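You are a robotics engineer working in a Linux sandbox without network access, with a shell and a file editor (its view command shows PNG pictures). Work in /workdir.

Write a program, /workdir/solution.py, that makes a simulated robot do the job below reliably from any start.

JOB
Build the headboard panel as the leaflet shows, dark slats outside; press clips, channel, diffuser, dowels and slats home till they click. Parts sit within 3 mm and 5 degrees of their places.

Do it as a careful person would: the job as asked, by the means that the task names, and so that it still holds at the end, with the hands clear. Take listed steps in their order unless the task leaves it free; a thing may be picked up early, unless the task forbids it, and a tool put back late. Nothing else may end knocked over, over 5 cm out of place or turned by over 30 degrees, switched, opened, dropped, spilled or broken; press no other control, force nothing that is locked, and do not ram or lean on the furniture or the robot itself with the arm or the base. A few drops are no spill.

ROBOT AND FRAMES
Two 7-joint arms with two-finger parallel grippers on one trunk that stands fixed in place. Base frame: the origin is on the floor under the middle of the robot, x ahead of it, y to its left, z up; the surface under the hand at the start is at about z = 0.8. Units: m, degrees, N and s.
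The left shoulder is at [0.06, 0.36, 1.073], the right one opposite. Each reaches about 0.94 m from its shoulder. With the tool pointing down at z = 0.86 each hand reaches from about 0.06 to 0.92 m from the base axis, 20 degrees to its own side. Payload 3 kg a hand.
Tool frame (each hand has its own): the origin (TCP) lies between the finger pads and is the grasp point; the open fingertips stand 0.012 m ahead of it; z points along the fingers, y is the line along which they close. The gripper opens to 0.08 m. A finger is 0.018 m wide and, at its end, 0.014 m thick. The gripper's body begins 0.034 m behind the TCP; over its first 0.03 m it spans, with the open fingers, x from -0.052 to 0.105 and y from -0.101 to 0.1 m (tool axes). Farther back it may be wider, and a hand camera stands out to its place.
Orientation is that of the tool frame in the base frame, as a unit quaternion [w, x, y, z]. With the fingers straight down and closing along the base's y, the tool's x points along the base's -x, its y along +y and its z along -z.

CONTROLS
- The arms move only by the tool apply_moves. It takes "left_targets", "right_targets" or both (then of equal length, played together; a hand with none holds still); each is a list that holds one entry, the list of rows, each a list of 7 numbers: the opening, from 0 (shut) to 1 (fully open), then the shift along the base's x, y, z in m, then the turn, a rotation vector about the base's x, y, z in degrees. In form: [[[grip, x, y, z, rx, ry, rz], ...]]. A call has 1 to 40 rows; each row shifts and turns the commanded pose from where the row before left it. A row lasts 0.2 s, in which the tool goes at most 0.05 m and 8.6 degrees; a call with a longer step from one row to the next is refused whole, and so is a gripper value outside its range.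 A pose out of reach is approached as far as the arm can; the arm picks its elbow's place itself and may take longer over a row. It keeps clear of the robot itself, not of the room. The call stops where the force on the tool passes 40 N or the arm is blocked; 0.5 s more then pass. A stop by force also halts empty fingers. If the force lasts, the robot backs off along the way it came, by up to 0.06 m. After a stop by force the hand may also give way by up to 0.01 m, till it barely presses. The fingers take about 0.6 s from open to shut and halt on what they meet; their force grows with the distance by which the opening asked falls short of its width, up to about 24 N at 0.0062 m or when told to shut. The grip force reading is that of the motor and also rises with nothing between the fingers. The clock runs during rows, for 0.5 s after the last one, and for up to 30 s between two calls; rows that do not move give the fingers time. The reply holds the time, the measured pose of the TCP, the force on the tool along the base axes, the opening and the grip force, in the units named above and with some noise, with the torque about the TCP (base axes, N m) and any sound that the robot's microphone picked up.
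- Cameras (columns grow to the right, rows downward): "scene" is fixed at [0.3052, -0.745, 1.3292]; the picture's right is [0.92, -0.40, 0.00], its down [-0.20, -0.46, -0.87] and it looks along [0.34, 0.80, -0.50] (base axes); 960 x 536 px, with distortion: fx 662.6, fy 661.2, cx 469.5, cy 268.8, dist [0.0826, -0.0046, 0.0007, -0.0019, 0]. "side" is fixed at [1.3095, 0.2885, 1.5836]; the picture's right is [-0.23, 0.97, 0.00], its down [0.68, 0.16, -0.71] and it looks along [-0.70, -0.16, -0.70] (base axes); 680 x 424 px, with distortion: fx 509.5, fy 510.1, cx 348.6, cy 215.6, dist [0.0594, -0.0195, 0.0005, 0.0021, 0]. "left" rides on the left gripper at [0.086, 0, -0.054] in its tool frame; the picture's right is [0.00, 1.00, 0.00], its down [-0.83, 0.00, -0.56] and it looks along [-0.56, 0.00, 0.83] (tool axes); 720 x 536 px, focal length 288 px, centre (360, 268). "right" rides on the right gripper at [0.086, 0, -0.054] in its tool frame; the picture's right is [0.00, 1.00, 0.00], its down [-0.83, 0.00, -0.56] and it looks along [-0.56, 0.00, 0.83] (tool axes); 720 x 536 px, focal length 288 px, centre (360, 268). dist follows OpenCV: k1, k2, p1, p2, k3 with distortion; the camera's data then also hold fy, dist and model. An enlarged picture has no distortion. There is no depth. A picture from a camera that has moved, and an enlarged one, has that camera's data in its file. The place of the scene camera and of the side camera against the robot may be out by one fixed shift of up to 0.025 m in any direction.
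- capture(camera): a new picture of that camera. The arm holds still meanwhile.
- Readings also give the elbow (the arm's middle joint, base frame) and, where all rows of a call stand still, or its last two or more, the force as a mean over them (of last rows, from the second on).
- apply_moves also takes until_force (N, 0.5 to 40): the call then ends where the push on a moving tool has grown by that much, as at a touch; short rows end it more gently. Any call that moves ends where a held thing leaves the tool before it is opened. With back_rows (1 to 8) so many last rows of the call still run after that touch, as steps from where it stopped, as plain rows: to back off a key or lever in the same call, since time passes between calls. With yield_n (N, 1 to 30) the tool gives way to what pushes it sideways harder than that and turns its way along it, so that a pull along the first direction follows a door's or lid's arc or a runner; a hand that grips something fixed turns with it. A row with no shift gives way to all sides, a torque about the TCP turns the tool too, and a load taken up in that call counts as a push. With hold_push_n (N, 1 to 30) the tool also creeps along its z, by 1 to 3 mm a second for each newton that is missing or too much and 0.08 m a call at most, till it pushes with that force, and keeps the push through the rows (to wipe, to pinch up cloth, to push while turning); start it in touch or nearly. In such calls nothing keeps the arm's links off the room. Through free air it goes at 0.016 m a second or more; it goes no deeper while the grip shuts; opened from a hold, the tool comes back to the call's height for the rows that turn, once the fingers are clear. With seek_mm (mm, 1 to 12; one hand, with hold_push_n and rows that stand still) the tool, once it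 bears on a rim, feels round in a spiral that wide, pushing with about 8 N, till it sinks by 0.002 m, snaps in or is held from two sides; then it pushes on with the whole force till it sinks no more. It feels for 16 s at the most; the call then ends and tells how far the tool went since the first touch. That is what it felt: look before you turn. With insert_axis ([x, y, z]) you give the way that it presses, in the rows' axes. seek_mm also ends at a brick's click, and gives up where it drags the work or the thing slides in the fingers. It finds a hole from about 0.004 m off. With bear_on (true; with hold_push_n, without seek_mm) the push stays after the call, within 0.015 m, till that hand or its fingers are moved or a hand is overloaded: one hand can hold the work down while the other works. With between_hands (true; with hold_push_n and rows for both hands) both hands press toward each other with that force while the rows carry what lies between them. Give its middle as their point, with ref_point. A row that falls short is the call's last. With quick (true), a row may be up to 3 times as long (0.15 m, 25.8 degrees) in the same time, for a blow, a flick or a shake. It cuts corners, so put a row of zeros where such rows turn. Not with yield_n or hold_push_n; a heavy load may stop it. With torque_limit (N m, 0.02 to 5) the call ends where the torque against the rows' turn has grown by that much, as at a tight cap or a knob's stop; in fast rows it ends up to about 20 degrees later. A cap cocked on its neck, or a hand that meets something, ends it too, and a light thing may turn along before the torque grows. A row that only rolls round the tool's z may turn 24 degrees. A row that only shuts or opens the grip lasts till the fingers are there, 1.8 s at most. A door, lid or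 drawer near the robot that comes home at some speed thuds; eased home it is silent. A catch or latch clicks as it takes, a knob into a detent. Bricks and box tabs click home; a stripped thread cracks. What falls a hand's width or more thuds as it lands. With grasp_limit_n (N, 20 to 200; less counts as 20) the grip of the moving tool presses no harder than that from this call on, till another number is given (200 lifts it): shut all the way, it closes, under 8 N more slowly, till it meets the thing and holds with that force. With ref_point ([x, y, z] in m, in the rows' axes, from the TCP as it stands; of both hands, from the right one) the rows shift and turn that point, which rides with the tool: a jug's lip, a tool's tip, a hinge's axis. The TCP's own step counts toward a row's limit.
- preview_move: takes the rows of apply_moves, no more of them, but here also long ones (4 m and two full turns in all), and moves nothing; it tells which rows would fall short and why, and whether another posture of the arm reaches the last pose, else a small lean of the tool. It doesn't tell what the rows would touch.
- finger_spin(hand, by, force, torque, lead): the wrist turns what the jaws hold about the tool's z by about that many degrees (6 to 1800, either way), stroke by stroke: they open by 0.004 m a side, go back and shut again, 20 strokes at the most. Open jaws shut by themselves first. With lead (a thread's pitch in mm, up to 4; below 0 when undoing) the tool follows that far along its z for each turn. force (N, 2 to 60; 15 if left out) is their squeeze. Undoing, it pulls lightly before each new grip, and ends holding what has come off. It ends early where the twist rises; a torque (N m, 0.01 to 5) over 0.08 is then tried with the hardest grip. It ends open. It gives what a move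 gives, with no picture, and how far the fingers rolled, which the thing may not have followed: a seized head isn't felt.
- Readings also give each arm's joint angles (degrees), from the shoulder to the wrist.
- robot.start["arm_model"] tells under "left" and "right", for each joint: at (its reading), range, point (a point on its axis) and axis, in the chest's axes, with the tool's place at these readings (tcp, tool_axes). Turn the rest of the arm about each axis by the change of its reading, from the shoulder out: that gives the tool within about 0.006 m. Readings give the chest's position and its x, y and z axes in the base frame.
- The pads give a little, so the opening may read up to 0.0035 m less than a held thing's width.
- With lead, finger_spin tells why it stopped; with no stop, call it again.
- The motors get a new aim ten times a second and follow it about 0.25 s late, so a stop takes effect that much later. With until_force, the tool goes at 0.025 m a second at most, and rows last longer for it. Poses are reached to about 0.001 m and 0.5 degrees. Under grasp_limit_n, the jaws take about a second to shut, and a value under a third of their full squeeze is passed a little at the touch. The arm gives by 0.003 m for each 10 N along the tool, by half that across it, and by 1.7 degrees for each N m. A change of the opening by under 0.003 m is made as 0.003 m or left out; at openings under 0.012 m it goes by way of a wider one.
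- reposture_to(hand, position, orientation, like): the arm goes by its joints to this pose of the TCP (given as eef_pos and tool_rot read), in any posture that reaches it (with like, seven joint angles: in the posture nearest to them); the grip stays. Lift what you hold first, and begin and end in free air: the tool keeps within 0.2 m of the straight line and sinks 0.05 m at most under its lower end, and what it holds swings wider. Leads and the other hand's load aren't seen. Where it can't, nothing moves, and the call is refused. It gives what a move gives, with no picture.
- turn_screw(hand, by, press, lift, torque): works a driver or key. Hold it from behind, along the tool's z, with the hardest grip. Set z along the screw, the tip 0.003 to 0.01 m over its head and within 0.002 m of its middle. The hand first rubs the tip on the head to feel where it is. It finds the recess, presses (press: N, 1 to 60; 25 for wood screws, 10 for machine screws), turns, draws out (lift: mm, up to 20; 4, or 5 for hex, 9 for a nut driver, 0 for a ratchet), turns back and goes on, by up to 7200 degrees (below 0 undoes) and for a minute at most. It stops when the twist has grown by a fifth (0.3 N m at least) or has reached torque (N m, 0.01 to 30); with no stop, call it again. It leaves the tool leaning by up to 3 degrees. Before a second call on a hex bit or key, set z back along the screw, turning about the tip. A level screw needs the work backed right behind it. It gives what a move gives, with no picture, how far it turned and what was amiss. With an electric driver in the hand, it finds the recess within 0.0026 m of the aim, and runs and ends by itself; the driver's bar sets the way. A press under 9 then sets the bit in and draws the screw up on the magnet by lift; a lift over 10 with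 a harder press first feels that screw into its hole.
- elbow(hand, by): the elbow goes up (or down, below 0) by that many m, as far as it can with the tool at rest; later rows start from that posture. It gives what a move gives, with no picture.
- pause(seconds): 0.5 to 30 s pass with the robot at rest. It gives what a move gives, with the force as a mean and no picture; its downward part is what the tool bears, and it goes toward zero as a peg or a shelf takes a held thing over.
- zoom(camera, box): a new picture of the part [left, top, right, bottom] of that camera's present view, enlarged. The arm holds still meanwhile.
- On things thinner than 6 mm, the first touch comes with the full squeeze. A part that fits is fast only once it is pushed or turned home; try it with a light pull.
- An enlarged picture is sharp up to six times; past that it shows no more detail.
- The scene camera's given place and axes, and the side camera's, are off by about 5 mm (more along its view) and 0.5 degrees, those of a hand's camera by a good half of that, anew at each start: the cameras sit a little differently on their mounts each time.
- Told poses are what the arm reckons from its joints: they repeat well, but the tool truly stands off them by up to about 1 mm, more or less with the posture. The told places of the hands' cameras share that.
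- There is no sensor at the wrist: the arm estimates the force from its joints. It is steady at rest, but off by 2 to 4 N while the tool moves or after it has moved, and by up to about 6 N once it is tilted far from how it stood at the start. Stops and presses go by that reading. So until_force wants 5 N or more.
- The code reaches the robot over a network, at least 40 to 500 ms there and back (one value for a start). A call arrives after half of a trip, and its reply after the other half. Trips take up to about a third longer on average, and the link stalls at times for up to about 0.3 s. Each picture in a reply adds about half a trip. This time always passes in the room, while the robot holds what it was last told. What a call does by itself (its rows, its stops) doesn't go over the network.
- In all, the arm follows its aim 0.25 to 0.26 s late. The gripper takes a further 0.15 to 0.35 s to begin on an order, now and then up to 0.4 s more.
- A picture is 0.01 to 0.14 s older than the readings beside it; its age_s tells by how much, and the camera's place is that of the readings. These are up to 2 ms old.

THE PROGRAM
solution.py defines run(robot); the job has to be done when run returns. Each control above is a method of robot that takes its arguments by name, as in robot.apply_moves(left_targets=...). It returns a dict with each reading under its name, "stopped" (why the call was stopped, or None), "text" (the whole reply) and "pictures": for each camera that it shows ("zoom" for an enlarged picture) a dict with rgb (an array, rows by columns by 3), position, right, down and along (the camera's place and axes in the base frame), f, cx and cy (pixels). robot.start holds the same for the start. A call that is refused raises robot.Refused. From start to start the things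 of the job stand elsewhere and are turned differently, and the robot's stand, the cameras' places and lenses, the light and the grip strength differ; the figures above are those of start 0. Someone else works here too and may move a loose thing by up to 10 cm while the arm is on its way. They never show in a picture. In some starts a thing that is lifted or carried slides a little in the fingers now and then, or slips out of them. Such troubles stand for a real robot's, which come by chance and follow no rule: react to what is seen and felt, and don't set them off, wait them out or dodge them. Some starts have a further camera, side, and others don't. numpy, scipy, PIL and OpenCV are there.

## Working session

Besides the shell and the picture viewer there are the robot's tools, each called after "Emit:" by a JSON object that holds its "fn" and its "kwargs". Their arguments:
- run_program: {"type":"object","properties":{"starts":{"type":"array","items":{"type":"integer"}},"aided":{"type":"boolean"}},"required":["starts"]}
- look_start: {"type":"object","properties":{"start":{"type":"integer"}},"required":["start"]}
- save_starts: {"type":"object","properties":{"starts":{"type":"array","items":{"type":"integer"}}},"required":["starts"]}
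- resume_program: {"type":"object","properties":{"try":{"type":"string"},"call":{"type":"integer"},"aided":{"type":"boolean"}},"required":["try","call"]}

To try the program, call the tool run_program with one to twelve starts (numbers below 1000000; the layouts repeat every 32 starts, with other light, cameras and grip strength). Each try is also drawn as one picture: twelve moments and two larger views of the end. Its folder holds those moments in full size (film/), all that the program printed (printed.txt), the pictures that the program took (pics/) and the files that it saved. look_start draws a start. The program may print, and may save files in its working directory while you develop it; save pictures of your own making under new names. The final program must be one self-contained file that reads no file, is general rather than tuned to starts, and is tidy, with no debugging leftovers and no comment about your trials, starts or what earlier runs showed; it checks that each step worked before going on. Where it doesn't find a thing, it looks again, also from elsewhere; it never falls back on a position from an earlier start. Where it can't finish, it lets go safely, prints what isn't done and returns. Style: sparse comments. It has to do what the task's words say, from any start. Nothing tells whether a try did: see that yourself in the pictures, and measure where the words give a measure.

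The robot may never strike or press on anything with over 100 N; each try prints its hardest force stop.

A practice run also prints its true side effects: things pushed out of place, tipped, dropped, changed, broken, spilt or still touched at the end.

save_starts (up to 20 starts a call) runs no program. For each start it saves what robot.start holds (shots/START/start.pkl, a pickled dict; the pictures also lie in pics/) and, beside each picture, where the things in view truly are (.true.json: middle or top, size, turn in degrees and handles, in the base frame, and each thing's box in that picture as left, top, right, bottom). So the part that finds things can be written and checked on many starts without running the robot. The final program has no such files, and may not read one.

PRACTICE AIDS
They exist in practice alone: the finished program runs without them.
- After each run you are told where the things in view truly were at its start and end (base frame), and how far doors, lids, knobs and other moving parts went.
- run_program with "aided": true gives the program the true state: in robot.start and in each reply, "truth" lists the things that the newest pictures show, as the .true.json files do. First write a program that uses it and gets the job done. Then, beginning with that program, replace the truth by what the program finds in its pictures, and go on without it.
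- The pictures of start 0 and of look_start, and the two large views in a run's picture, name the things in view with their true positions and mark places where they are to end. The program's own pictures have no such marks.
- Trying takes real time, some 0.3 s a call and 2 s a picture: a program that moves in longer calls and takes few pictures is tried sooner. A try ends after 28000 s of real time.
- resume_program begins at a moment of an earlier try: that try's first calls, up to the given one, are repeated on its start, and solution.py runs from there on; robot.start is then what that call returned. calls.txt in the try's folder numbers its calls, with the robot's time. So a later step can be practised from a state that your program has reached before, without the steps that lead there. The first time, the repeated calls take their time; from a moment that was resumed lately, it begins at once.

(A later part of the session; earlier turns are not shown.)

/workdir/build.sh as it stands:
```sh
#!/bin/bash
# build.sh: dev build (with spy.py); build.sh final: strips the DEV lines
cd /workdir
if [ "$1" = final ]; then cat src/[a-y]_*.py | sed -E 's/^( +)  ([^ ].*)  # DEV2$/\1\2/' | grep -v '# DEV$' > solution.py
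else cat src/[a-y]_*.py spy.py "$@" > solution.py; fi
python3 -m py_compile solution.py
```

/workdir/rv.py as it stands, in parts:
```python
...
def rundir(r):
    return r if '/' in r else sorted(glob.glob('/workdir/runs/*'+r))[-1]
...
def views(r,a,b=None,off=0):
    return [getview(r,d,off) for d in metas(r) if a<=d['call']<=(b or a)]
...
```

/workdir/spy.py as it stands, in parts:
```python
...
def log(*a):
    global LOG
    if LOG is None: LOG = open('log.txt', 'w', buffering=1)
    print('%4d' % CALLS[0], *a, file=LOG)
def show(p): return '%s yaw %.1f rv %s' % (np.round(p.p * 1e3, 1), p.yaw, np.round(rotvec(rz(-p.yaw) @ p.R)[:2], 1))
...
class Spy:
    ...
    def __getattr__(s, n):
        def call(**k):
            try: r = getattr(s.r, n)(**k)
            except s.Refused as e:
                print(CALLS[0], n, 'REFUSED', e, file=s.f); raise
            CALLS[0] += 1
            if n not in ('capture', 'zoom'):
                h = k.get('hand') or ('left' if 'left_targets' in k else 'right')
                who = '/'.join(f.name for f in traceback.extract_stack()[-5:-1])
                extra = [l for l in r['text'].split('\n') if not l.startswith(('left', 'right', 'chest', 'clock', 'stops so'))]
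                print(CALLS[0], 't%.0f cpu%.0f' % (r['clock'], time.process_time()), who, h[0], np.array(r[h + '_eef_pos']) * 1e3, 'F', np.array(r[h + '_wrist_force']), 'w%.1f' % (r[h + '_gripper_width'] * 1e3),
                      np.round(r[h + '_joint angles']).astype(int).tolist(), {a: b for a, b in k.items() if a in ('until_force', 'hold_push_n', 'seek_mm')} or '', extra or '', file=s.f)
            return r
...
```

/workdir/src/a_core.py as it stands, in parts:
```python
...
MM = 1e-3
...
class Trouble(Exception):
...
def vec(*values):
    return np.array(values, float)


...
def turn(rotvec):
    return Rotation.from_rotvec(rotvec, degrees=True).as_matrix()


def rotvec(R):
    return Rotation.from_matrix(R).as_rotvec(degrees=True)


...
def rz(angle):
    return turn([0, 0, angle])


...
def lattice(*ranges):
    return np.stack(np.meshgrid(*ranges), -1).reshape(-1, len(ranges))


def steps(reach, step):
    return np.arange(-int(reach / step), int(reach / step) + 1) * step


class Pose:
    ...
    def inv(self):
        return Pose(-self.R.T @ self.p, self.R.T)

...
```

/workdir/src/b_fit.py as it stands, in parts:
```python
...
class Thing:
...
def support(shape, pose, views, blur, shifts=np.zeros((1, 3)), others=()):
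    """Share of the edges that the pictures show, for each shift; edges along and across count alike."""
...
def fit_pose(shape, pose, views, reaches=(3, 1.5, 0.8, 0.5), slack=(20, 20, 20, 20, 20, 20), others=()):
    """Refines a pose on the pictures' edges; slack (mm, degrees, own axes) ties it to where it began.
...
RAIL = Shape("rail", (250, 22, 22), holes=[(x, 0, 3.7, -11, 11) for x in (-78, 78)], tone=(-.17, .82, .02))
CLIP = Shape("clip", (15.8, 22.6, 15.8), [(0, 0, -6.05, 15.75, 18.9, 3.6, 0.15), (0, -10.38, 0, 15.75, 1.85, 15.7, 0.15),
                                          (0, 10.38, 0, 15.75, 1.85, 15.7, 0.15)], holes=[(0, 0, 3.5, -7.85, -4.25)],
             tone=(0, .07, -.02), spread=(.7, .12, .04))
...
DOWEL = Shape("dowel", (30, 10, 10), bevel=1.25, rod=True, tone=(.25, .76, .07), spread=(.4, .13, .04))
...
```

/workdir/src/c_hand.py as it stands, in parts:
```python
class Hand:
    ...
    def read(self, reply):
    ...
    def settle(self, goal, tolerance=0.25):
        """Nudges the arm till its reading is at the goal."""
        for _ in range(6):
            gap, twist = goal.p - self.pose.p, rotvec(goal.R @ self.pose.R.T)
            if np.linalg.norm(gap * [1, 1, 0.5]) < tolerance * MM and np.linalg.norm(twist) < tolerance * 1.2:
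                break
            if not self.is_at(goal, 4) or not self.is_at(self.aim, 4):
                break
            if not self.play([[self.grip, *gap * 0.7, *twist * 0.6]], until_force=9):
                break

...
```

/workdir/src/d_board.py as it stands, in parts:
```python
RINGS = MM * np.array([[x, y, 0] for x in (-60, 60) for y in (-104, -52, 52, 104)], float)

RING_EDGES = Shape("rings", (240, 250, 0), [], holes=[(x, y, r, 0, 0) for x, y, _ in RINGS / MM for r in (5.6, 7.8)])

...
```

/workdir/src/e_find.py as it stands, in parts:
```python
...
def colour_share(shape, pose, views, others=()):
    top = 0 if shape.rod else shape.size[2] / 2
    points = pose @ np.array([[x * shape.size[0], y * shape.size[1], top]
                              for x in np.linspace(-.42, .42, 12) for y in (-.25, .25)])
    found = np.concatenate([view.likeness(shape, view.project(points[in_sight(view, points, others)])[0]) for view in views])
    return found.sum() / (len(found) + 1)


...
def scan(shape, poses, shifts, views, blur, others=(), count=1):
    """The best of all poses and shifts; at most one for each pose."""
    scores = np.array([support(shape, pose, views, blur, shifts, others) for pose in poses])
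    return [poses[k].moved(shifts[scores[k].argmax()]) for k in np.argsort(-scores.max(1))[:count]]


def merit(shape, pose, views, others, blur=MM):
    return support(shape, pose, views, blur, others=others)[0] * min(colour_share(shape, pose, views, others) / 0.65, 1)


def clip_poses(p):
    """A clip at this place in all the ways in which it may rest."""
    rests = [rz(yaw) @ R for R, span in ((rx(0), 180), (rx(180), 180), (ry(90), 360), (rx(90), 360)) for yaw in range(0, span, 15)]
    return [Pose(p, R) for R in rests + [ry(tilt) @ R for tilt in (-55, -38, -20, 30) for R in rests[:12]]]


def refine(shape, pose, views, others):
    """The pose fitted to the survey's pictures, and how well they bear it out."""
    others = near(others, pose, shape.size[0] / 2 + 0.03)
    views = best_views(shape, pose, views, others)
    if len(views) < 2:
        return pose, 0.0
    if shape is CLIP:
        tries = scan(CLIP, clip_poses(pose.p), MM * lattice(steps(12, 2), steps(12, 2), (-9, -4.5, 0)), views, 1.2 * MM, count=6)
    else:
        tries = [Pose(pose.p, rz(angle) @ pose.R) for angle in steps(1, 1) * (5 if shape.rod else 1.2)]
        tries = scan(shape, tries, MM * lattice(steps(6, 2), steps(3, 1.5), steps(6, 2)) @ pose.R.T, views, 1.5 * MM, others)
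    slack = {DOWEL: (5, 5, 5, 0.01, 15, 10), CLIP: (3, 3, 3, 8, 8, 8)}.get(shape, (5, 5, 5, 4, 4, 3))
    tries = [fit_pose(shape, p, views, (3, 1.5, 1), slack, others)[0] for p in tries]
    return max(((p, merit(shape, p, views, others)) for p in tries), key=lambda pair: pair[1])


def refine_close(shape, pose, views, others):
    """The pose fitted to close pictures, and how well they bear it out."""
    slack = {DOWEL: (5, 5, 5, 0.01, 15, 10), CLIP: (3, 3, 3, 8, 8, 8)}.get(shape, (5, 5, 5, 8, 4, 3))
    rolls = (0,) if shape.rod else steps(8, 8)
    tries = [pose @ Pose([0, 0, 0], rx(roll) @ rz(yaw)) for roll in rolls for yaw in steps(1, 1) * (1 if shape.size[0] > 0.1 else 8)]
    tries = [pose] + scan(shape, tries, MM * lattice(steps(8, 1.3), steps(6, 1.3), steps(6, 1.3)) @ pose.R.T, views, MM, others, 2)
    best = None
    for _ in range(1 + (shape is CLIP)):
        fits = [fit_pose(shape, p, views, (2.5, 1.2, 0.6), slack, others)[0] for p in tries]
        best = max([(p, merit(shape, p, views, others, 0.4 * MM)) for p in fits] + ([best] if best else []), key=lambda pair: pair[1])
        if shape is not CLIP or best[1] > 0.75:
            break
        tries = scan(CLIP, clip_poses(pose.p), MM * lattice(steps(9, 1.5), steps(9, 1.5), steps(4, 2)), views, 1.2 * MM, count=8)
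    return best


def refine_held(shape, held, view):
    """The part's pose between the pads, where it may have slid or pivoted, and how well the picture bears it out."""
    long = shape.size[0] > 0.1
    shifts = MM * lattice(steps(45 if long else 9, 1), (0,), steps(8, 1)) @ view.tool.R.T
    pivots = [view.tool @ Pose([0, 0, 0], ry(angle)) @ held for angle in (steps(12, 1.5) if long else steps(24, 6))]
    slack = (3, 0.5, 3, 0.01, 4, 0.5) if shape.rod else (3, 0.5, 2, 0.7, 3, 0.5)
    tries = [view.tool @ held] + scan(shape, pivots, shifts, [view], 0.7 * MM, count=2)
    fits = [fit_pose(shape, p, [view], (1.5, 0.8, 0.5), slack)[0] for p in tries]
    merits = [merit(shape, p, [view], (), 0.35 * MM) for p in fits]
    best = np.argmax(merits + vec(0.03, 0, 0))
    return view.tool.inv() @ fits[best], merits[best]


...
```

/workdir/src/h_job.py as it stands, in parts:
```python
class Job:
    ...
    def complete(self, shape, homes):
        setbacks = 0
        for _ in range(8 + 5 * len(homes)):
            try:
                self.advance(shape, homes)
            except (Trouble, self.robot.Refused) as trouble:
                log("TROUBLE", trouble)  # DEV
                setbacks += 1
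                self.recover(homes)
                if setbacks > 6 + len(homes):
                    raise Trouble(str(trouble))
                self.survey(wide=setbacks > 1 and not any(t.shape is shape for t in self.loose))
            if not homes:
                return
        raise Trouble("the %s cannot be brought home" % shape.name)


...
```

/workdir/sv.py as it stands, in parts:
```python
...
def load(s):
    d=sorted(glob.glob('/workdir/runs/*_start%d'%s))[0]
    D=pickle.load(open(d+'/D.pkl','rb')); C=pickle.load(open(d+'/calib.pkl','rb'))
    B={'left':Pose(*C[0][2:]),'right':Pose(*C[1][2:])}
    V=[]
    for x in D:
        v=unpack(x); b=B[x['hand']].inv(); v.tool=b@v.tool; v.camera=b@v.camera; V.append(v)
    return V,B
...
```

```bash
cd /workdir && grep -v survey runs/016_start7/log.txt | cut -c1-200 | head -48; sed -n 60,110p runs/016_start2/trace.txt | cut -c1-210
```

```text
  23 calib right [489.9 -50.4 826.9] yaw -0.1 rv [0. 0.] 0.07
  45 calib left [489.5 -49.6 826.3] yaw -0.0 rv [0. 0.] 0.05
  74 --- advance rail 2 cpu 19
  78 inspect right rail [   0.1 -400.5   -6.8] yaw -0.1 rv [-0.1  0.2] moved 0.5 worth 0.94
  78 plan right rail direct score 12.0 margin 5.0 opening 32.0 [   0.1 -400.5    1.6] yaw -0.1 rv [-0.1  0.2]
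  82 picked right rail width 21.7 of 22.0 off [-0.   0.4 -0.2]
  86 held right rail [-0.  -0.   8.2] -> [ 0.4 -0.   7.9] turn [ 0.1  0.1 -0.3] worth 0.85
  86 board right [-0.1 -0.4  0.2] yaw -0.20 q 0.44
  88 held right rail [ 0.4 -0.   7.9] -> [ 0.4 -0.   8. ] turn [0.1 0.  0. ] worth 0.74
  88 board right [ 0.  -0.  -0.2] yaw -0.11 q 0.43
  90 held right rail [ 0.4 -0.   8. ] -> [ 0.4 -0.   7.8] turn [ 0.1 -0.2 -0. ] worth 0.73
  90 board right [-0.  -0.1 -0.2] yaw -0.13 q 0.42
  93    hover [-0.2 -0.  18.7] F [ 2.3 -1.   1.4] w 21.7 snaps 0 
  94    touch [-0.3  0.3 -0.1] F [ 0.9 -1.5  3.6] w 21.7 snaps 0 
  95    push 8 [-0.3  0.4 -0.1] F [ 0.4 -2.   6.7] w 21.7 snaps 0 
 100 board right [-0.1 -0.1  0.1] yaw -0.13 q 0.44
 100 placed rail gaps [-0.8  0.5 -0.2 -0.2  0.5  0.5] worth 0.88 clicked False
 100 --- advance rail 1 cpu 21
 105 inspect right rail [  37.1 -337.7   -6.7] yaw 176.9 rv [0.  0.1] moved 0.6 worth 0.93
 105 plan right rail direct score 12.0 margin 5.0 opening 32.0 [  37.1 -337.7    1.7] yaw -3.1 rv [-0.  -0.1]
 109 picked right rail width 21.7 of 22.0 off [-0.3  0.1 -0.1]
 113 held right rail [-0.3 -0.   8.3] -> [ 0.1 -0.   8. ] turn [ 0.   0.  -0.1] worth 0.65
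 113 board right [ 0.1 -0.5 -0.2] yaw -0.00 q 0.46
 115 held right rail [ 0.1 -0.   8. ] -> [0.2 0.  8.3] turn [-0.   0.2 -0. ] worth 0.74
 115 board right [ 0.2 -0.  -0.4] yaw -0.12 q 0.44
 117 held right rail [0.2 0.  8.3] -> [-0.1  0.2  6.6] turn [ 0.1 -1.4 -0.1] worth 0.69
 117 board right [ 0.  -0.4 -0.3] yaw -0.06 q 0.44
 125    hover [ 0.2 -0.3 19.1] F [ 2.6 -2.  -0.5] w 21.7 snaps 0 
 126    touch [-0.3  0.4  1.4] F [ 2.2 -1.9  2. ] w 21.7 snaps 0 stopped in row 11 (right hand): the force on the tool change
 127    push 8 [-0.   0.3  1.3] F [ 3.1 -2.1  6.5] w 21.7 snaps 0 
 132 board right [-0.  -0.4  0.1] yaw -0.10 q 0.45
 132 placed rail gaps [ 0.7 -0.   0.1 -0.2 -0.  -0.2] worth 0.84 clicked False
 132 --- advance clip 2 cpu 22
 137 inspect right clip [ -87.5 -203.7  -10.4] yaw 25.5 rv [-0.1 -0.4] moved 0.8 worth 0.92
 137 plan right clip direct score 11.9 margin 5.0 opening 32.6 [ -87.5 -203.7   -2. ] yaw 25.5 rv [-0.  -0.4]
 140 picked right clip width 22.0 of 22.6 off [0.  0.4 0.4]
 145 held right clip [ 0.1 -0.   8.8] -> [ 0.3 -0.   8.2] turn [-0.1 -0.6 -0.1] worth 0.14
 145 TROUBLE the clip is not seen well in the hand
 148 set down right clip [ 75.3 -30.9   8.5] yaw 179.9 rv [0. 0.] tilt 1
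 183 --- advance clip 2 cpu 59
 187 inspect right clip [ 75.9 -30.1   7.9] yaw 0.3 rv [-179.4   -0. ] moved 0.3 worth 0.78
 187 plan right clip move score -17.8 margin 3.7 opening 32.8 [ 73.7 -30.1  16. ] yaw 0.3 rv [  0. -15.]
 193 picked right clip width 22.3 of 22.6 off [0.  0.5 0.2]
 195 set down right clip [ 75.3 -30.9  11.7] yaw 179.9 rv [0. 0.] tilt 33
 200 --- advance clip 2 cpu 61
 205 inspect right clip [ 64.8 -30.    8.4] yaw -179.7 rv [-0.2  0.6] moved 11.0 worth 0.82
 205 plan right clip direct score 10.7 margin 4.7 opening 32.7 [ 64.7 -30.   19.3] yaw 0.3 rv [ 0.  -0.6]
 210 picked right clip width 22.0 of 22.6 off [ 0.2 -0.6 -0.6]
95 t173 cpu42 install/insert/settle/play r [648.5  -0.9 869.6] F [-0.9 -1.2 -1. ] w21.4 [18, 40, 16, 93, -13, 50, -51] {'until_force': 9} 
96 t174 cpu42 install/insert/settle/play r [648.    1.3 869.5] F [-1.3 -0.2 -1.1] w21.4 [18, 39, 16, 93, -13, 49, -51] {'until_force': 9} 
97 t175 cpu42 install/insert/settle/play r [648.5  -1.  868.6] F [-1.1 -0.2 -1.3] w21.4 [18, 40, 16, 93, -13, 49, -51] {'until_force': 9} 
98 t176 cpu42 install/insert/settle/play r [647.8   1.1 869.6] F [-1.   0.  -2.2] w21.4 [18, 39, 16, 93, -13, 49, -51] {'until_force': 9} 
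99 t176 cpu42 install/insert/settle/play r [647.8   1.  869.5] F [-1.   0.  -2.1] w21.4 [18, 39, 16, 93, -13, 49, -51] {'until_force': 9} 
100 t177 cpu42 install/insert/settle/play r [648.1  -0.7 869.1] F [-0.8  0.5 -1.9] w21.4 [18, 39, 16, 93, -13, 49, -51] {'until_force': 9} 
101 t180 cpu42 install/insert/feel/play r [648.3  -0.8 849.6] F [-0.3  0.9  0.9] w21.4 [18, 41, 15, 93, -14, 48, -50] {'until_force': 6} ["stopped in row 11 (right hand): the force on the tool changed by as muc
102 t182 cpu42 install/insert/push/play r [648.3  -0.6 849.5] F [1.1 0.3 5.3] w21.4 [18, 41, 16, 93, -14, 47, -51] {'hold_push_n': 8} 
103 t185 cpu42 insert/let_go/set_opening/play r [648.2  -0.6 849.5] F [-0.6 -0.2  0.8] w27.6 [18, 41, 16, 93, -14, 47, -51]  
104 t186 cpu42 insert/let_go/go/play r [647.7  -1.  881.1] F [ 0.5 -1.3 -0.6] w27.6 [17, 38, 16, 94, -13, 50, -51]  
105 t188 cpu42 insert/let_go/go/play r [648.8  -0.7 885.3] F [ 0.7 -1.8 -0.5] w27.6 [18, 38, 16, 93, -13, 50, -51] {'until_force': 8} 
106 t190 cpu42 secure/offset/go/play r [608.6   0.5 905. ] F [ 0.  -0.4 -0.2] w47.6 [18, 31, 18, 102, -12, 49, -49]  
108 t192 cpu42 advance/inspect/set_opening/play r [608.6   0.5 904.9] F [ 0.  -0.4 -0.2] w69.5 [18, 31, 18, 102, -12, 49, -49]  
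109 t195 cpu42 advance/inspect/go/play r [ 511.6 -349.7  975.9] F [ 0.7 -0.3 -1.8] w69.5 [0, -8, 2, 144, 0, 45, -7]  
111 t198 cpu42 advance/inspect/go/play r [ 487.7 -397.8  885.6] F [ 1.3  0.1 -0.6] w69.5 [-3, 0, -2, 151, 0, 29, -13]  
113 t199 cpu42 advance/pick/go/play r [ 488.9 -398.2  885.7] F [ 0.6  0.  -0.9] w31.5 [-3, 0, -2, 150, -1, 30, -12]  
114 t204 cpu42 advance/pick/feel/play r [ 489.2 -398.   829.3] F [-1.5  0.3  1.2] w31.5 [-3, 10, -2, 150, 0, 20, -12] {'until_force': 7} 
115 t205 cpu42 advance/pick/settle/play r [ 488.2 -397.6  828.2] F [-1.3  0.2  0.9] w31.5 [-3, 10, -2, 150, 0, 20, -12] {'until_force': 9} 
116 t206 cpu42 advance/pick/set_opening/play r [ 488.3 -397.5  828.3] F [-1.8  0.8  0.5] w21.6 [-3, 10, -2, 150, 0, 20, -13]  
117 t208 cpu42 advance/pick/feel/play r [ 488.2 -397.7  843.9] F [-0.8 -0.6 -2.3] w21.6 [-3, 7, -2, 151, 0, 22, -13] {'until_force': 12} 
118 t210 cpu42 pick/carry/go/play r [ 488.3 -397.8  885.1] F [-0.1 -0.9 -1.2] w21.6 [-3, 0, -2, 151, 0, 29, -13]  
119 t213 cpu42 install/carry/go/play r [472.6   0.6 884.9] F [ 0.3 -0.8 -1. ] w21.6 [20, 17, 21, 127, -11, 37, -41]  
121 t216 cpu42 install/carry/go/play r [472.8   0.6 890.5] F [ 0.6  0.1 -1.6] w21.6 [20, 17, 21, 127, -10, 38, -41]  
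123 t218 cpu43 install/carry/go/play r [472.7   0.5 894.7] F [ 0.5 -0.3 -1.8] w21.6 [20, 16, 22, 127, -10, 38, -42]  
125 t220 cpu43 insert/carry/go/play r [432.5   0.3 894.8] F [ 0.6 -0.5 -1.1] w21.6 [20, 12, 23, 134, -8, 36, -40]  
126 t222 cpu43 install/insert/feel/play r [432.4   1.1 864.8] F [-1.1 -1.3  0.2] w21.6 [22, 16, 22, 134, -12, 32, -37] {'until_force': 7} 
127 t223 cpu43 install/insert/settle/play r [432.5   0.8 865.7] F [-1.1 -1.3 -0.4] w21.6 [21, 16, 22, 134, -12, 32, -37] {'until_force': 9} 
128 t224 cpu43 install/insert/settle/play r [431.9   0.  865.2] F [-0.8 -1.1  0.3] w21.6 [21, 16, 22, 134, -12, 32, -38] {'until_force': 9} 
129 t225 cpu43 install/insert/settle/play r [432.5   0.9 865. ] F [-1.2 -0.9  0. ] w21.6 [21, 16, 22, 134, -12, 32, -38] {'until_force': 9} 
130 t226 cpu43 install/insert/settle/play r [431.7   1.4 865.9] F [-0.5 -0.7 -0.3] w21.6 [22, 16, 22, 134, -12, 32, -37] {'until_force': 9} 
131 t226 cpu43 install/insert/settle/play r [432.6   0.7 865.5] F [-1.  -0.8 -0.7] w21.6 [21, 16, 22, 134, -12, 32, -37] {'until_force': 9} 
132 t227 cpu43 install/insert/settle/play r [432.1  -0.2 865.3] F [-0.1 -0.4 -1.5] w21.6 [21, 16, 22, 134, -11, 32, -39] {'until_force': 9} 
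133 t230 cpu43 install/insert/feel/play r [431.8   0.5 846.4] F [ 1.3 -0.9  0.3] w21.6 [22, 19, 21, 134, -13, 30, -37] {'until_force': 6} ["stopped in row 11 (right hand): the force on the tool changed by as mu
134 t232 cpu43 install/insert/push/play r [431.9   0.5 846.4] F [ 0.3 -0.8  6.9] w21.6 [22, 19, 21, 134, -13, 29, -37] {'hold_push_n': 8} 
135 t234 cpu43 insert/let_go/set_opening/play r [431.8   0.5 846.4] F [ 1.5 -1.   0.1] w27.6 [22, 19, 21, 134, -13, 30, -37]  
136 t236 cpu43 insert/let_go/go/play r [431.5  -0.6 881.4] F [ 0.  -0.6 -1.6] w27.6 [20, 14, 23, 134, -9, 34, -40]  
137 t237 cpu43 insert/let_go/go/play r [431.8   0.5 884.6] F [ 0.4 -1.2 -1.8] w27.6 [20, 13, 23, 134, -9, 34, -40] {'until_force': 8} 
138 t240 cpu43 secure/offset/go/play r [472.2   0.7 904.6] F [-1.4 -0.8  0. ] w47.6 [19, 15, 22, 127, -9, 39, -43]  
140 t242 cpu43 advance/inspect/set_opening/play r [472.2   0.7 904.6] F [-1.5 -0.8  0. ] w69.7 [19, 15, 22, 127, -9, 39, -43]  
141 t246 cpu43 advance/inspect/go/play r [ 455.5 -304.7  920.1] F [ 1.2  1.9 -0.5] w69.7 [1, -10, 7, 156, 2, 34, 6]  
143 t248 cpu43 advance/inspect/go/play r [ 424.9 -260.   885.3] F [-0.3 -1.1 -1.1] w69.7 [5, -7, 11, 160, 3, 27, 13]  
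145 t250 cpu44 advance/pick/go/play r [ 424.9 -260.   885.4] F [-0.1 -1.1 -1. ] w32.7 [5, -8, 11, 160, 3, 27, 13]  
146 t254 cpu44 advance/pick/feel/play r [ 425.2 -259.6  825.4] F [ 0.  -1.3  0.4] w32.7 [4, 5, 11, 160, -5, 15, 19] {'until_force': 7} 
147 t256 cpu44 advance/pick/set_opening/play r [ 425.2 -259.7  825.5] F [-0.3 -0.6  0. ] w22.1 [4, 5, 11, 160, -3, 14, 18]  
148 t258 cpu44 advance/pick/feel/play r [ 425.1 -259.9  841.1] F [-0.4 -0.3 -2.3] w22.1 [3, 2, 12, 160, -1, 17, 16] {'until_force': 12} 
149 t259 cpu44 pick/carry/go/play r [ 424.8 -259.6  885.3] F [ 0.5 -0.5  0.2] w22.1 [4, -8, 12, 161, 4, 26, 13]  
150 t262 cpu44 install/carry/go/play r [594.8 -39.1 885. ] F [ 0.6  0.  -0.7] w22.1 [16, 27, 16, 111, -11, 43, 38]  
153 t264 cpu44 run/complete/recover/wait r [594.7 -39.2 884.9] F [ 0.6 -0.1 -0.7] w22.1 [16, 27, 16, 111, -11, 43, 38]  
154 t265 cpu44 complete/recover/go/play l [ 449.7  480.1 1060.2] F [ 1.2 -1.4  0.3] w79.8 [-12, -24, -4, 145, -2, 59, -15]  
155 t266 cpu44 run/complete/recover/wait r [594.7 -39.2 884.9] F [ 0.6  0.  -0.7] w22.1 [16, 27, 16, 111, -11, 43, 38]  
156 t268 cpu44 set_down/carry/go/play r [615.3 -29.7 885.1] F [-0.5 -0.3 -0.3] w22.1 [17, 31, 15, 104, -11, 46, 37]  
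```

```bash
cd /workdir && python3 - <<'E'
import re
def sub(f,a,b):
    s=open(f).read(); assert s.count(a)==1,(f,a,s.count(a)); open(f,'w').write(s.replace(a,b))
open('ed.py','w').write('''def sub(f,a,b):
    f='/workdir/src/'+f+'.py' if '.' not in f else f
    s=open(f).read(); assert s.count(a)==1,(f,a,s.count(a)); open(f,'w').write(s.replace(a,b))
''')
sub('src/d_board.py',"holes=[(x, y, r, 0, 0) for x, y, _ in RINGS / MM for r in (5.6, 7.8)])","holes=[(x, y, 7.8, 0, 0) for x, y, _ in RINGS / MM])")
sub('src/e_find.py',"    top = 0 if shape.rod else shape.size[2] / 2\n","    top = {DOWEL: 0, CLIP: -6 * MM}.get(shape, shape.size[2] / 2)\n")
sub('src/e_find.py',"    merits = [merit(shape, p, [view], (), 0.35 * MM) for p in fits]","    merits = [support(shape, p, [view], 0.35 * MM)[0] for p in fits]")
sub('src/e_find.py',"""    best = None
    for _ in range(1 + (shape is CLIP)):
        fits = [fit_pose(shape, p, views, (2.5, 1.2, 0.6), slack, others)[0] for p in tries]
        best = max([(p, merit(shape, p, views, others, 0.4 * MM)) for p in fits] + ([best] if best else []), key=lambda pair: pair[1])
        if shape is not CLIP or best[1] > 0.75:
            break
        tries = scan(CLIP, clip_poses(pose.p), MM * lattice(steps(9, 1.5), steps(9, 1.5), steps(4, 2)), views, 1.2 * MM, count=8)
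    return best
""","""    if shape is CLIP:
        tries += scan(CLIP, clip_poses(pose.p), MM * lattice(steps(12, 1.5), steps(12, 1.5), steps(4, 2)), views, 1.2 * MM, count=8)
    fits = [fit_pose(shape, p, views, (2.5, 1.2, 0.6), slack, others)[0] for p in tries]
    return max(((p, merit(shape, p, views, others, 0.4 * MM)) for p in fits), key=lambda pair: pair[1])
""")
sub('src/c_hand.py','''        """Nudges the arm till its reading is at the goal."""
        for _ in range(6):
            gap, twist = goal.p - self.pose.p, rotvec(goal.R @ self.pose.R.T)
            if np.linalg.norm(gap * [1, 1, 0.5]) < tolerance * MM and np.linalg.norm(twist) < tolerance * 1.2:
                break
''','''        """Nudges the arm till its reading is at the goal; the wrist moves in jerks, so a slight lean is left."""
        for _ in range(6):
            gap, twist = goal.p - self.pose.p, rotvec(goal.R @ self.pose.R.T)
            twist = twist * (abs(twist) > vec(0.8, 0.8, tolerance))
            if np.linalg.norm(gap * [1, 1, 0.3]) < tolerance * MM and not twist.any():
                break
''')
sub('src/h_job.py','''                log("TROUBLE", trouble)  # DEV
''','''                log("TROUBLE", trouble)  # DEV
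                give_up()  # DEV
''')
s=open('spy.py').read()
s=s.replace("np.round(r[h + '_joint angles']).astype(int).tolist(),","np.round(r[h + '_joint angles'], 2 if 'settle' in who else 0).tolist(),")
s+='''TROUBLES = [0]
def give_up(limit=4):
    TROUBLES[0] += 1
    if TROUBLES[0] >= limit: raise Trouble('DEV LIMIT')
'''
open('spy.py','w').write(s)
E
python3 - <<'E'
from rv import *
import time
for r,cs in (('016_start2',((142,144),(192,194),(208,210))),('016_start7',((135,137),(185,187),(203,205)))):
  for a,b in cs:
    V=views(r,a,b); B=V[0].board
    line=[l for l in open(rundir(r)+'/log.txt') if l.startswith('%4d inspect'%b)][0]
    p=vec(*map(float,line.split('[')[1].split(']')[0].split()))*MM; yaw=float(line.split('yaw')[1].split()[0]); rv_=[float(x) for x in line.split('[')[2].split(']')[0].split()]
    g=B@Pose(p,rz(yaw)@turn(rv_+[0])); t=time.time()
    pose,w=refine_close(CLIP,g,V,[])
    print(line.strip()[:90],'=>',show(B.inv()@pose),round(w,2),round(time.time()-t,1))
  for c in (152,220,145):
    V=views(r,c)
    if V and V[0].load:
        v=V[0]; h,w=refine_held(v.load.shape,v.load.pose,v); print('held',c,h.p/MM,w)
for c in (87,90,92,120):
    v=views('016_start2',c)[0]; h,w=refine_held(v.load.shape,v.load.pose,v); print('held',c,h.p/MM,w)
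    o=[Thing(RAIL,v.tool@h)]
    print(fit_pose(RING_EDGES,v.board,[v],(.9,.6),(2, 2, 0.7, 0.1, 0.1, 0.5),o)[1])
E
```

```text
144 inspect right clip [-114.  -259.9  -10.4] yaw 0.0 rv [ 0.1 -0.6] moved 1.0 worth 0.93 => [-114.5 -260.5  -10.8] yaw 0.1 rv [ 0.1 -0.5] 0.93 3.0
194 inspect right clip [ 75.6 -29.8   7.9] yaw 0.2 rv [-179.6   -0. ] moved 0.8 worth 0.81 => [ 74.9 -30.1   7.5] yaw 0.3 rv [ 0.3 -0.8] 0.9 2.9
210 inspect right clip [ 65.8 -29.    7.8] yaw -180.0 rv [-0.3  0.6] moved 10.6 worth 0.86 => [ 65.1 -29.4   7.4] yaw 0.0 rv [ 0.3 -0.6] 0.93 2.8
held 152 [-0.08  0.    8.61] 0.918743230963266
held 220 [ 0.17  0.01 10.84] 0.9216065256219161
137 inspect right clip [ -87.5 -203.7  -10.4] yaw 25.5 rv [-0.1 -0.4] moved 0.8 worth 0.92 => [ -87.5 -203.   -10.9] yaw 25.8 rv [ 0.2 -0.2] 0.9 2.8
187 inspect right clip [ 75.9 -30.1   7.9] yaw 0.3 rv [-179.4   -0. ] moved 0.3 worth 0.78 => [ 75.4 -29.2   7.4] yaw 0.3 rv [ 0.1 -0.6] 0.92 2.9
205 inspect right clip [ 64.8 -30.    8.4] yaw -179.7 rv [-0.2  0.6] moved 11.0 worth 0.82 => [ 64.5 -29.1   7.8] yaw -179.6 rv [-0.2  0.6] 0.92 3.0
held 145 [ 0.32 -0.    8.22] 0.9160604476928711
held 87 [-0.36 -0.07 11.06] 0.8847539851540014
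0.8440566091380873
held 90 [-0.33  0.02 11.4 ] 0.8682288546311228
0.8097955563382997
held 92 [-0.32 -0.01 11.62] 0.8718330558977629
0.8361425642949317
held 120 [ 0.06 -0.07  8.08] 0.8804247326321072
0.836445717021976
```

```bash
cd /workdir && ./build.sh; (for i in $(seq 60); do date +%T; top -bn1 | sed -n '3p;8,12p' | cut -c1-90; sleep 30; done > /tmp/top.log 2>&1 &) 
```

```text
(no output)
```

Emit:
{"fn": "run_program", "kwargs": {"starts": [1,2,7,10,11,12]}}

```text
start 1: the program ran to its end; ended at 1032 s after 479 calls; force stops 0; side effects: none; picture: runs/017_start1/film.png
truly, at the start (base frame, m): oak edge rail middle [0.69, -0.395, 0.82], turned 0.0 degrees; oak edge rail middle [0.67, -0.458, 0.82], turned -172.0 degrees; yellow diode bar middle [0.753, -0.286, 0.813], turned 89.0 degrees; steel channel clip middle [0.543, -0.225, 0.817], turned 19.0 degrees; steel channel clip middle [0.594, -0.293, 0.817], turned 58.0 degrees; aluminium light channel middle [0.795, -0.231, 0.816], turned 80.0 degrees; opal diffuser middle [0.725, -0.339, 0.815], turned -90.0 degrees; slat dowel middle [0.607, 0.33, 0.814], turned 10.0 degrees; slat dowel middle [0.652, 0.312, 0.814], turned -46.0 degrees; slat dowel middle [0.622, 0.421, 0.805], turned 105.0 degrees; slat dowel middle [0.548, 0.359, 0.814], turned 38.0 degrees; slat dowel middle [0.522, 0.27, 0.805], turned -145.0 degrees; slat dowel middle [0.542, 0.098, 0.814], turned -74.0 degrees; slat dowel middle [0.609, 0.239, 0.814], turned -13.0 degrees; slat dowel middle [0.597, 0.154, 0.814], turned 10.0 degrees; pale oak slat middle [0.786, 0.31, 0.818], turned -83.0 degrees
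truly, at the end (base frame, m): oak edge rail middle [0.583, -0.049, 0.838], turned 90.0 degrees; oak edge rail middle [0.799, -0.049, 0.838], turned -90.0 degrees; yellow diode bar middle [0.691, -0.168, 0.831], turned 90.0 degrees; steel channel clip middle [0.636, -0.049, 0.835], turned 90.0 degrees; steel channel clip middle [0.746, -0.049, 0.835], turned 90.0 degrees; aluminium light channel middle [0.691, -0.049, 0.84], turned 90.0 degrees; opal diffuser middle [0.726, -0.339, 0.815], turned -90.0 degrees; slat dowel middle [0.608, 0.33, 0.814], turned 11.0 degrees; slat dowel middle [0.652, 0.312, 0.814], turned -46.0 degrees; slat dowel middle [0.622, 0.421, 0.805], turned 105.0 degrees; slat dowel middle [0.548, 0.359, 0.814], turned 40.0 degrees; slat dowel middle [0.522, 0.27, 0.805], turned -145.0 degrees; slat dowel middle [0.543, 0.098, 0.814], turned -74.0 degrees; slat dowel middle [0.61, 0.239, 0.814], turned -13.0 degrees; slat dowel middle [0.598, 0.154, 0.814], turned 10.0 degrees; pale oak slat middle [0.786, 0.31, 0.818], turned -83.0 degrees
Stopped, because the diode bar cannot be brought home. Not fitted: 1 x diode bar, 1 x diffuser, 8 x dowel, 2 x pale slat, 2 x dark slat.

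start 2: the program ran to its end; ended at 846 s after 461 calls; force stops 0; side effects: none; picture: runs/017_start2/film.png
truly, at the start (base frame, m): oak edge rail middle [0.54, -0.345, 0.82], turned 0.0 degrees; oak edge rail middle [0.488, -0.398, 0.82], turned 8.0 degrees; yellow diode bar middle [0.575, -0.237, 0.813], turned -90.0 degrees; steel channel clip middle [0.382, -0.331, 0.814], turned 133.0 degrees; steel channel clip middle [0.425, -0.26, 0.817], turned -90.0 degrees; aluminium light channel middle [0.575, -0.185, 0.816], turned -90.0 degrees; opal diffuser middle [0.575, -0.289, 0.815], turned -90.0 degrees; slat dowel middle [0.479, 0.292, 0.814], turned 46.0 degrees; slat dowel middle [0.517, 0.336, 0.814], turned -91.0 degrees; slat dowel middle [0.459, 0.345, 0.814], turned -94.0 degrees; slat dowel middle [0.393, 0.327, 0.814], turned -85.0 degrees; slat dowel middle [0.378, 0.364, 0.805], turned -168.0 degrees; slat dowel middle [0.425, 0.229, 0.824], turned -90.0 degrees; slat dowel middle [0.455, 0.165, 0.814], turned -17.0 degrees; slat dowel middle [0.368, 0.116, 0.805], turned 1.0 degrees; pale oak slat middle [0.667, 0.396, 0.818], turned 81.0 degrees
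truly, at the end (base frame, m): oak edge rail middle [0.648, 0.0, 0.838], turned 90.0 degrees; oak edge rail middle [0.433, 0.001, 0.838], turned 90.0 degrees; yellow diode bar middle [0.571, -0.239, 0.813], turned -90.0 degrees; steel channel clip middle [0.595, 0.0, 0.835], turned 90.0 degrees; steel channel clip middle [0.485, 0.0, 0.835], turned -90.0 degrees; aluminium light channel middle [0.54, 0.0, 0.839], turned -90.0 degrees; opal diffuser middle [0.575, -0.289, 0.815], turned -90.0 degrees; slat dowel middle [0.479, 0.292, 0.814], turned 46.0 degrees; slat dowel middle [0.517, 0.336, 0.814], turned -91.0 degrees; slat dowel middle [0.459, 0.345, 0.814], turned -94.0 degrees; slat dowel middle [0.393, 0.327, 0.814], turned -85.0 degrees; slat dowel middle [0.378, 0.364, 0.805], turned -168.0 degrees; slat dowel middle [0.425, 0.229, 0.824], turned -90.0 degrees; slat dowel middle [0.455, 0.165, 0.814], turned -17.0 degrees; slat dowel middle [0.368, 0.116, 0.805], turned 1.0 degrees; pale oak slat middle [0.667, 0.396, 0.818], turned 81.0 degrees
Stopped, because the diode bar cannot be brought home. Not fitted: 1 x diode bar, 1 x diffuser, 8 x dowel, 2 x pale slat, 2 x dark slat.

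start 7: the program ran to its end; ended at 868 s after 469 calls; force stops 0; side effects: none; picture: runs/017_start7/film.png
truly, at the start (base frame, m): oak edge rail middle [0.527, -0.387, 0.82], turned -3.0 degrees; oak edge rail middle [0.49, -0.45, 0.82], turned 0.0 degrees; yellow diode bar middle [0.525, -0.287, 0.813], turned -90.0 degrees; steel channel clip middle [0.402, -0.253, 0.817], turned -64.0 degrees; steel channel clip middle [0.353, -0.315, 0.817], turned 62.0 degrees; aluminium light channel middle [0.622, -0.229, 0.816], turned 87.0 degrees; opal diffuser middle [0.525, -0.339, 0.815], turned -90.0 degrees; slat dowel middle [0.44, 0.426, 0.805], turned 157.0 degrees; slat dowel middle [0.521, 0.372, 0.814], turned -74.0 degrees; slat dowel middle [0.609, 0.373, 0.814], turned 52.0 degrees; slat dowel middle [0.349, 0.434, 0.805], turned 170.0 degrees; slat dowel middle [0.335, -0.071, 0.812], turned -156.0 degrees; slat dowel middle [0.419, 0.101, 0.814], turned -11.0 degrees; slat dowel middle [0.404, 0.18, 0.814], turned 43.0 degrees; slat dowel middle [0.409, 0.234, 0.814], turned 17.0 degrees; pale oak slat middle [0.525, 0.335, 0.818], turned -90.0 degrees
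truly, at the end (base frame, m): oak edge rail middle [0.382, -0.05, 0.838], turned 90.0 degrees; oak edge rail middle [0.598, -0.05, 0.838], turned 90.0 degrees; yellow diode bar middle [0.519, -0.291, 0.813], turned -90.0 degrees; steel channel clip middle [0.545, -0.05, 0.835], turned -90.0 degrees; steel channel clip middle [0.435, -0.05, 0.835], turned 90.0 degrees; aluminium light channel middle [0.49, -0.05, 0.839], turned 90.0 degrees; opal diffuser middle [0.525, -0.339, 0.815], turned -90.0 degrees; slat dowel middle [0.44, 0.426, 0.805], turned 157.0 degrees; slat dowel middle [0.521, 0.372, 0.814], turned -74.0 degrees; slat dowel middle [0.609, 0.373, 0.814], turned 54.0 degrees; slat dowel middle [0.349, 0.434, 0.805], turned 170.0 degrees; slat dowel middle [0.335, -0.071, 0.811], turned -156.0 degrees; slat dowel middle [0.419, 0.101, 0.814], turned -11.0 degrees; slat dowel middle [0.404, 0.18, 0.814], turned 43.0 degrees; slat dowel middle [0.409, 0.234, 0.814], turned 17.0 degrees; pale oak slat middle [0.525, 0.335, 0.818], turned -90.0 degrees
Stopped, because the diode bar cannot be brought home. Not fitted: 1 x diode bar, 1 x diffuser, 8 x dowel, 2 x pale slat, 2 x dark slat.

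start 10: the program ran to its end; ended at 837 s after 415 calls; force stops 0; side effects: none; picture: runs/017_start10/film.png
truly, at the start (base frame, m): oak edge rail middle [0.54, -0.245, 0.82], turned 0.0 degrees; oak edge rail middle [0.54, -0.3, 0.82], turned 0.0 degrees; yellow diode bar middle [0.575, -0.137, 0.813], turned -90.0 degrees; steel channel clip middle [0.425, -0.104, 0.817], turned 114.0 degrees; steel channel clip middle [0.408, -0.153, 0.817], turned 65.0 degrees; aluminium light channel middle [0.575, -0.085, 0.816], turned -90.0 degrees; opal diffuser middle [0.602, -0.188, 0.815], turned 99.0 degrees; slat dowel middle [0.528, 0.601, 0.805], turned 43.0 degrees; slat dowel middle [0.493, 0.562, 0.805], turned 48.0 degrees; slat dowel middle [0.562, 0.552, 0.805], turned -110.0 degrees; slat dowel middle [0.371, 0.433, 0.805], turned -39.0 degrees; slat dowel middle [0.456, 0.317, 0.814], turned -56.0 degrees; slat dowel middle [0.394, 0.126, 0.814], turned -73.0 degrees; slat dowel middle [0.4, 0.332, 0.814], turned -39.0 degrees; slat dowel middle [0.379, -0.051, 0.809], turned 136.0 degrees; pale oak slat middle [0.646, 0.549, 0.817], turned 7.0 degrees
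truly, at the end (base frame, m): oak edge rail middle [0.433, 0.1, 0.838], turned 90.0 degrees; oak edge rail middle [0.649, 0.1, 0.838], turned 90.0 degrees; yellow diode bar middle [0.571, -0.141, 0.813], turned -90.0 degrees; steel channel clip middle [0.595, 0.1, 0.835], turned 90.0 degrees; steel channel clip middle [0.485, 0.1, 0.835], turned 90.0 degrees; aluminium light channel middle [0.54, 0.1, 0.839], turned -90.0 degrees; opal diffuser middle [0.602, -0.188, 0.815], turned 99.0 degrees; slat dowel middle [0.528, 0.601, 0.805], turned 43.0 degrees; slat dowel middle [0.493, 0.562, 0.805], turned 48.0 degrees; slat dowel middle [0.562, 0.552, 0.805], turned -110.0 degrees; slat dowel middle [0.371, 0.433, 0.805], turned -39.0 degrees; slat dowel middle [0.456, 0.317, 0.814], turned -56.0 degrees; slat dowel middle [0.394, 0.126, 0.814], turned -73.0 degrees; slat dowel middle [0.4, 0.332, 0.814], turned -39.0 degrees; slat dowel middle [0.378, -0.05, 0.809], turned 132.0 degrees; pale oak slat middle [0.646, 0.549, 0.817], turned 7.0 degrees
Stopped, because the diode bar cannot be brought home. Not fitted: 1 x diode bar, 1 x diffuser, 8 x dowel, 2 x pale slat, 2 x dark slat.

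start 11: the program ran to its end; ended at 1139 s after 649 calls; force stops 0; side effects: none; picture: runs/017_start11/film.png
truly, at the start (base frame, m): oak edge rail middle [0.49, -0.295, 0.82], turned 0.0 degrees; oak edge rail middle [0.49, -0.35, 0.82], turned 0.0 degrees; yellow diode bar middle [0.525, -0.187, 0.813], turned -90.0 degrees; steel channel clip middle [0.402, -0.147, 0.817], turned 166.0 degrees; steel channel clip middle [0.398, -0.246, 0.817], turned 42.0 degrees; aluminium light channel middle [0.525, -0.135, 0.816], turned -90.0 degrees; opal diffuser middle [0.525, -0.239, 0.815], turned -90.0 degrees; slat dowel middle [0.345, 0.533, 0.805], turned -50.0 degrees; slat dowel middle [0.404, 0.536, 0.805], turned -134.0 degrees; slat dowel middle [0.349, 0.399, 0.814], turned -21.0 degrees; slat dowel middle [0.342, 0.476, 0.814], turned -46.0 degrees; slat dowel middle [0.313, 0.226, 0.805], turned -24.0 degrees; slat dowel middle [0.352, 0.24, 0.814], turned -25.0 degrees; slat dowel middle [0.345, 0.011, 0.814], turned -14.0 degrees; slat dowel middle [0.412, 0.198, 0.814], turned -53.0 degrees; pale oak slat middle [0.56, 0.471, 0.818], turned -116.0 degrees
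truly, at the end (base frame, m): oak edge rail middle [0.599, 0.05, 0.838], turned 90.0 degrees; oak edge rail middle [0.384, 0.05, 0.838], turned 90.0 degrees; yellow diode bar middle [0.521, -0.189, 0.813], turned -90.0 degrees; steel channel clip middle [0.437, 0.05, 0.835], turned 90.0 degrees; steel channel clip middle [0.547, 0.05, 0.835], turned 90.0 degrees; aluminium light channel middle [0.491, 0.05, 0.84], turned -90.0 degrees; opal diffuser middle [0.526, -0.239, 0.815], turned -90.0 degrees; slat dowel middle [0.345, 0.533, 0.805], turned -50.0 degrees; slat dowel middle [0.404, 0.536, 0.805], turned -134.0 degrees; slat dowel middle [0.35, 0.399, 0.814], turned -21.0 degrees; slat dowel middle [0.343, 0.476, 0.814], turned -46.0 degrees; slat dowel middle [0.313, 0.226, 0.805], turned -24.0 degrees; slat dowel middle [0.353, 0.24, 0.814], turned -23.0 degrees; slat dowel middle [0.346, 0.011, 0.814], turned -14.0 degrees; slat dowel middle [0.413, 0.198, 0.814], turned -53.0 degrees; pale oak slat middle [0.561, 0.471, 0.818], turned -116.0 degrees
Stopped, because the diode bar cannot be brought home. Not fitted: 1 x diode bar, 1 x diffuser, 8 x dowel, 2 x pale slat, 2 x dark slat.

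start 12: the program ran to its end; ended at 920 s after 480 calls; force stops 0; side effects: none; picture: runs/017_start12/film.png
truly, at the start (base frame, m): oak edge rail middle [0.54, -0.345, 0.82], turned 0.0 degrees; oak edge rail middle [0.54, -0.4, 0.82], turned 0.0 degrees; yellow diode bar middle [0.575, -0.237, 0.813], turned -90.0 degrees; steel channel clip middle [0.452, -0.195, 0.817], turned -79.0 degrees; steel channel clip middle [0.429, -0.237, 0.817], turned -87.0 degrees; aluminium light channel middle [0.575, -0.185, 0.816], turned -90.0 degrees; opal diffuser middle [0.575, -0.289, 0.815], turned -90.0 degrees; slat dowel middle [0.395, 0.475, 0.805], turned -107.0 degrees; slat dowel middle [0.441, 0.467, 0.805], turned -124.0 degrees; slat dowel middle [0.461, 0.384, 0.814], turned -74.0 degrees; slat dowel middle [0.491, 0.476, 0.805], turned 114.0 degrees; slat dowel middle [0.447, 0.187, 0.814], turned 13.0 degrees; slat dowel middle [0.378, 0.399, 0.805], turned 173.0 degrees; slat dowel middle [0.399, -0.093, 0.814], turned -5.0 degrees; slat dowel middle [0.368, 0.037, 0.805], turned 54.0 degrees; pale oak slat middle [0.552, 0.475, 0.815], turned -6.0 degrees
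truly, at the end (base frame, m): oak edge rail middle [0.433, 0.001, 0.838], turned 90.0 degrees; oak edge rail middle [0.648, 0.001, 0.838], turned 90.0 degrees; yellow diode bar middle [0.557, -0.164, 0.813], turned -90.0 degrees; steel channel clip middle [0.486, 0.001, 0.835], turned -90.0 degrees; steel channel clip middle [0.596, 0.001, 0.835], turned -90.0 degrees; aluminium light channel middle [0.541, 0.001, 0.84], turned -90.0 degrees; opal diffuser middle [0.575, -0.289, 0.815], turned -90.0 degrees; slat dowel middle [0.395, 0.475, 0.805], turned -107.0 degrees; slat dowel middle [0.441, 0.467, 0.805], turned -124.0 degrees; slat dowel middle [0.462, 0.383, 0.814], turned -75.0 degrees; slat dowel middle [0.491, 0.476, 0.805], turned 114.0 degrees; slat dowel middle [0.449, 0.187, 0.814], turned 13.0 degrees; slat dowel middle [0.378, 0.399, 0.805], turned 173.0 degrees; slat dowel middle [0.401, -0.093, 0.814], turned -5.0 degrees; slat dowel middle [0.368, 0.037, 0.805], turned 54.0 degrees; pale oak slat middle [0.552, 0.476, 0.815], turned -5.0 degrees
Stopped, because the diode bar cannot be brought home. Not fitted: 1 x diode bar, 1 x diffuser, 8 x dowel, 2 x pale slat, 2 x dark slat.
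```

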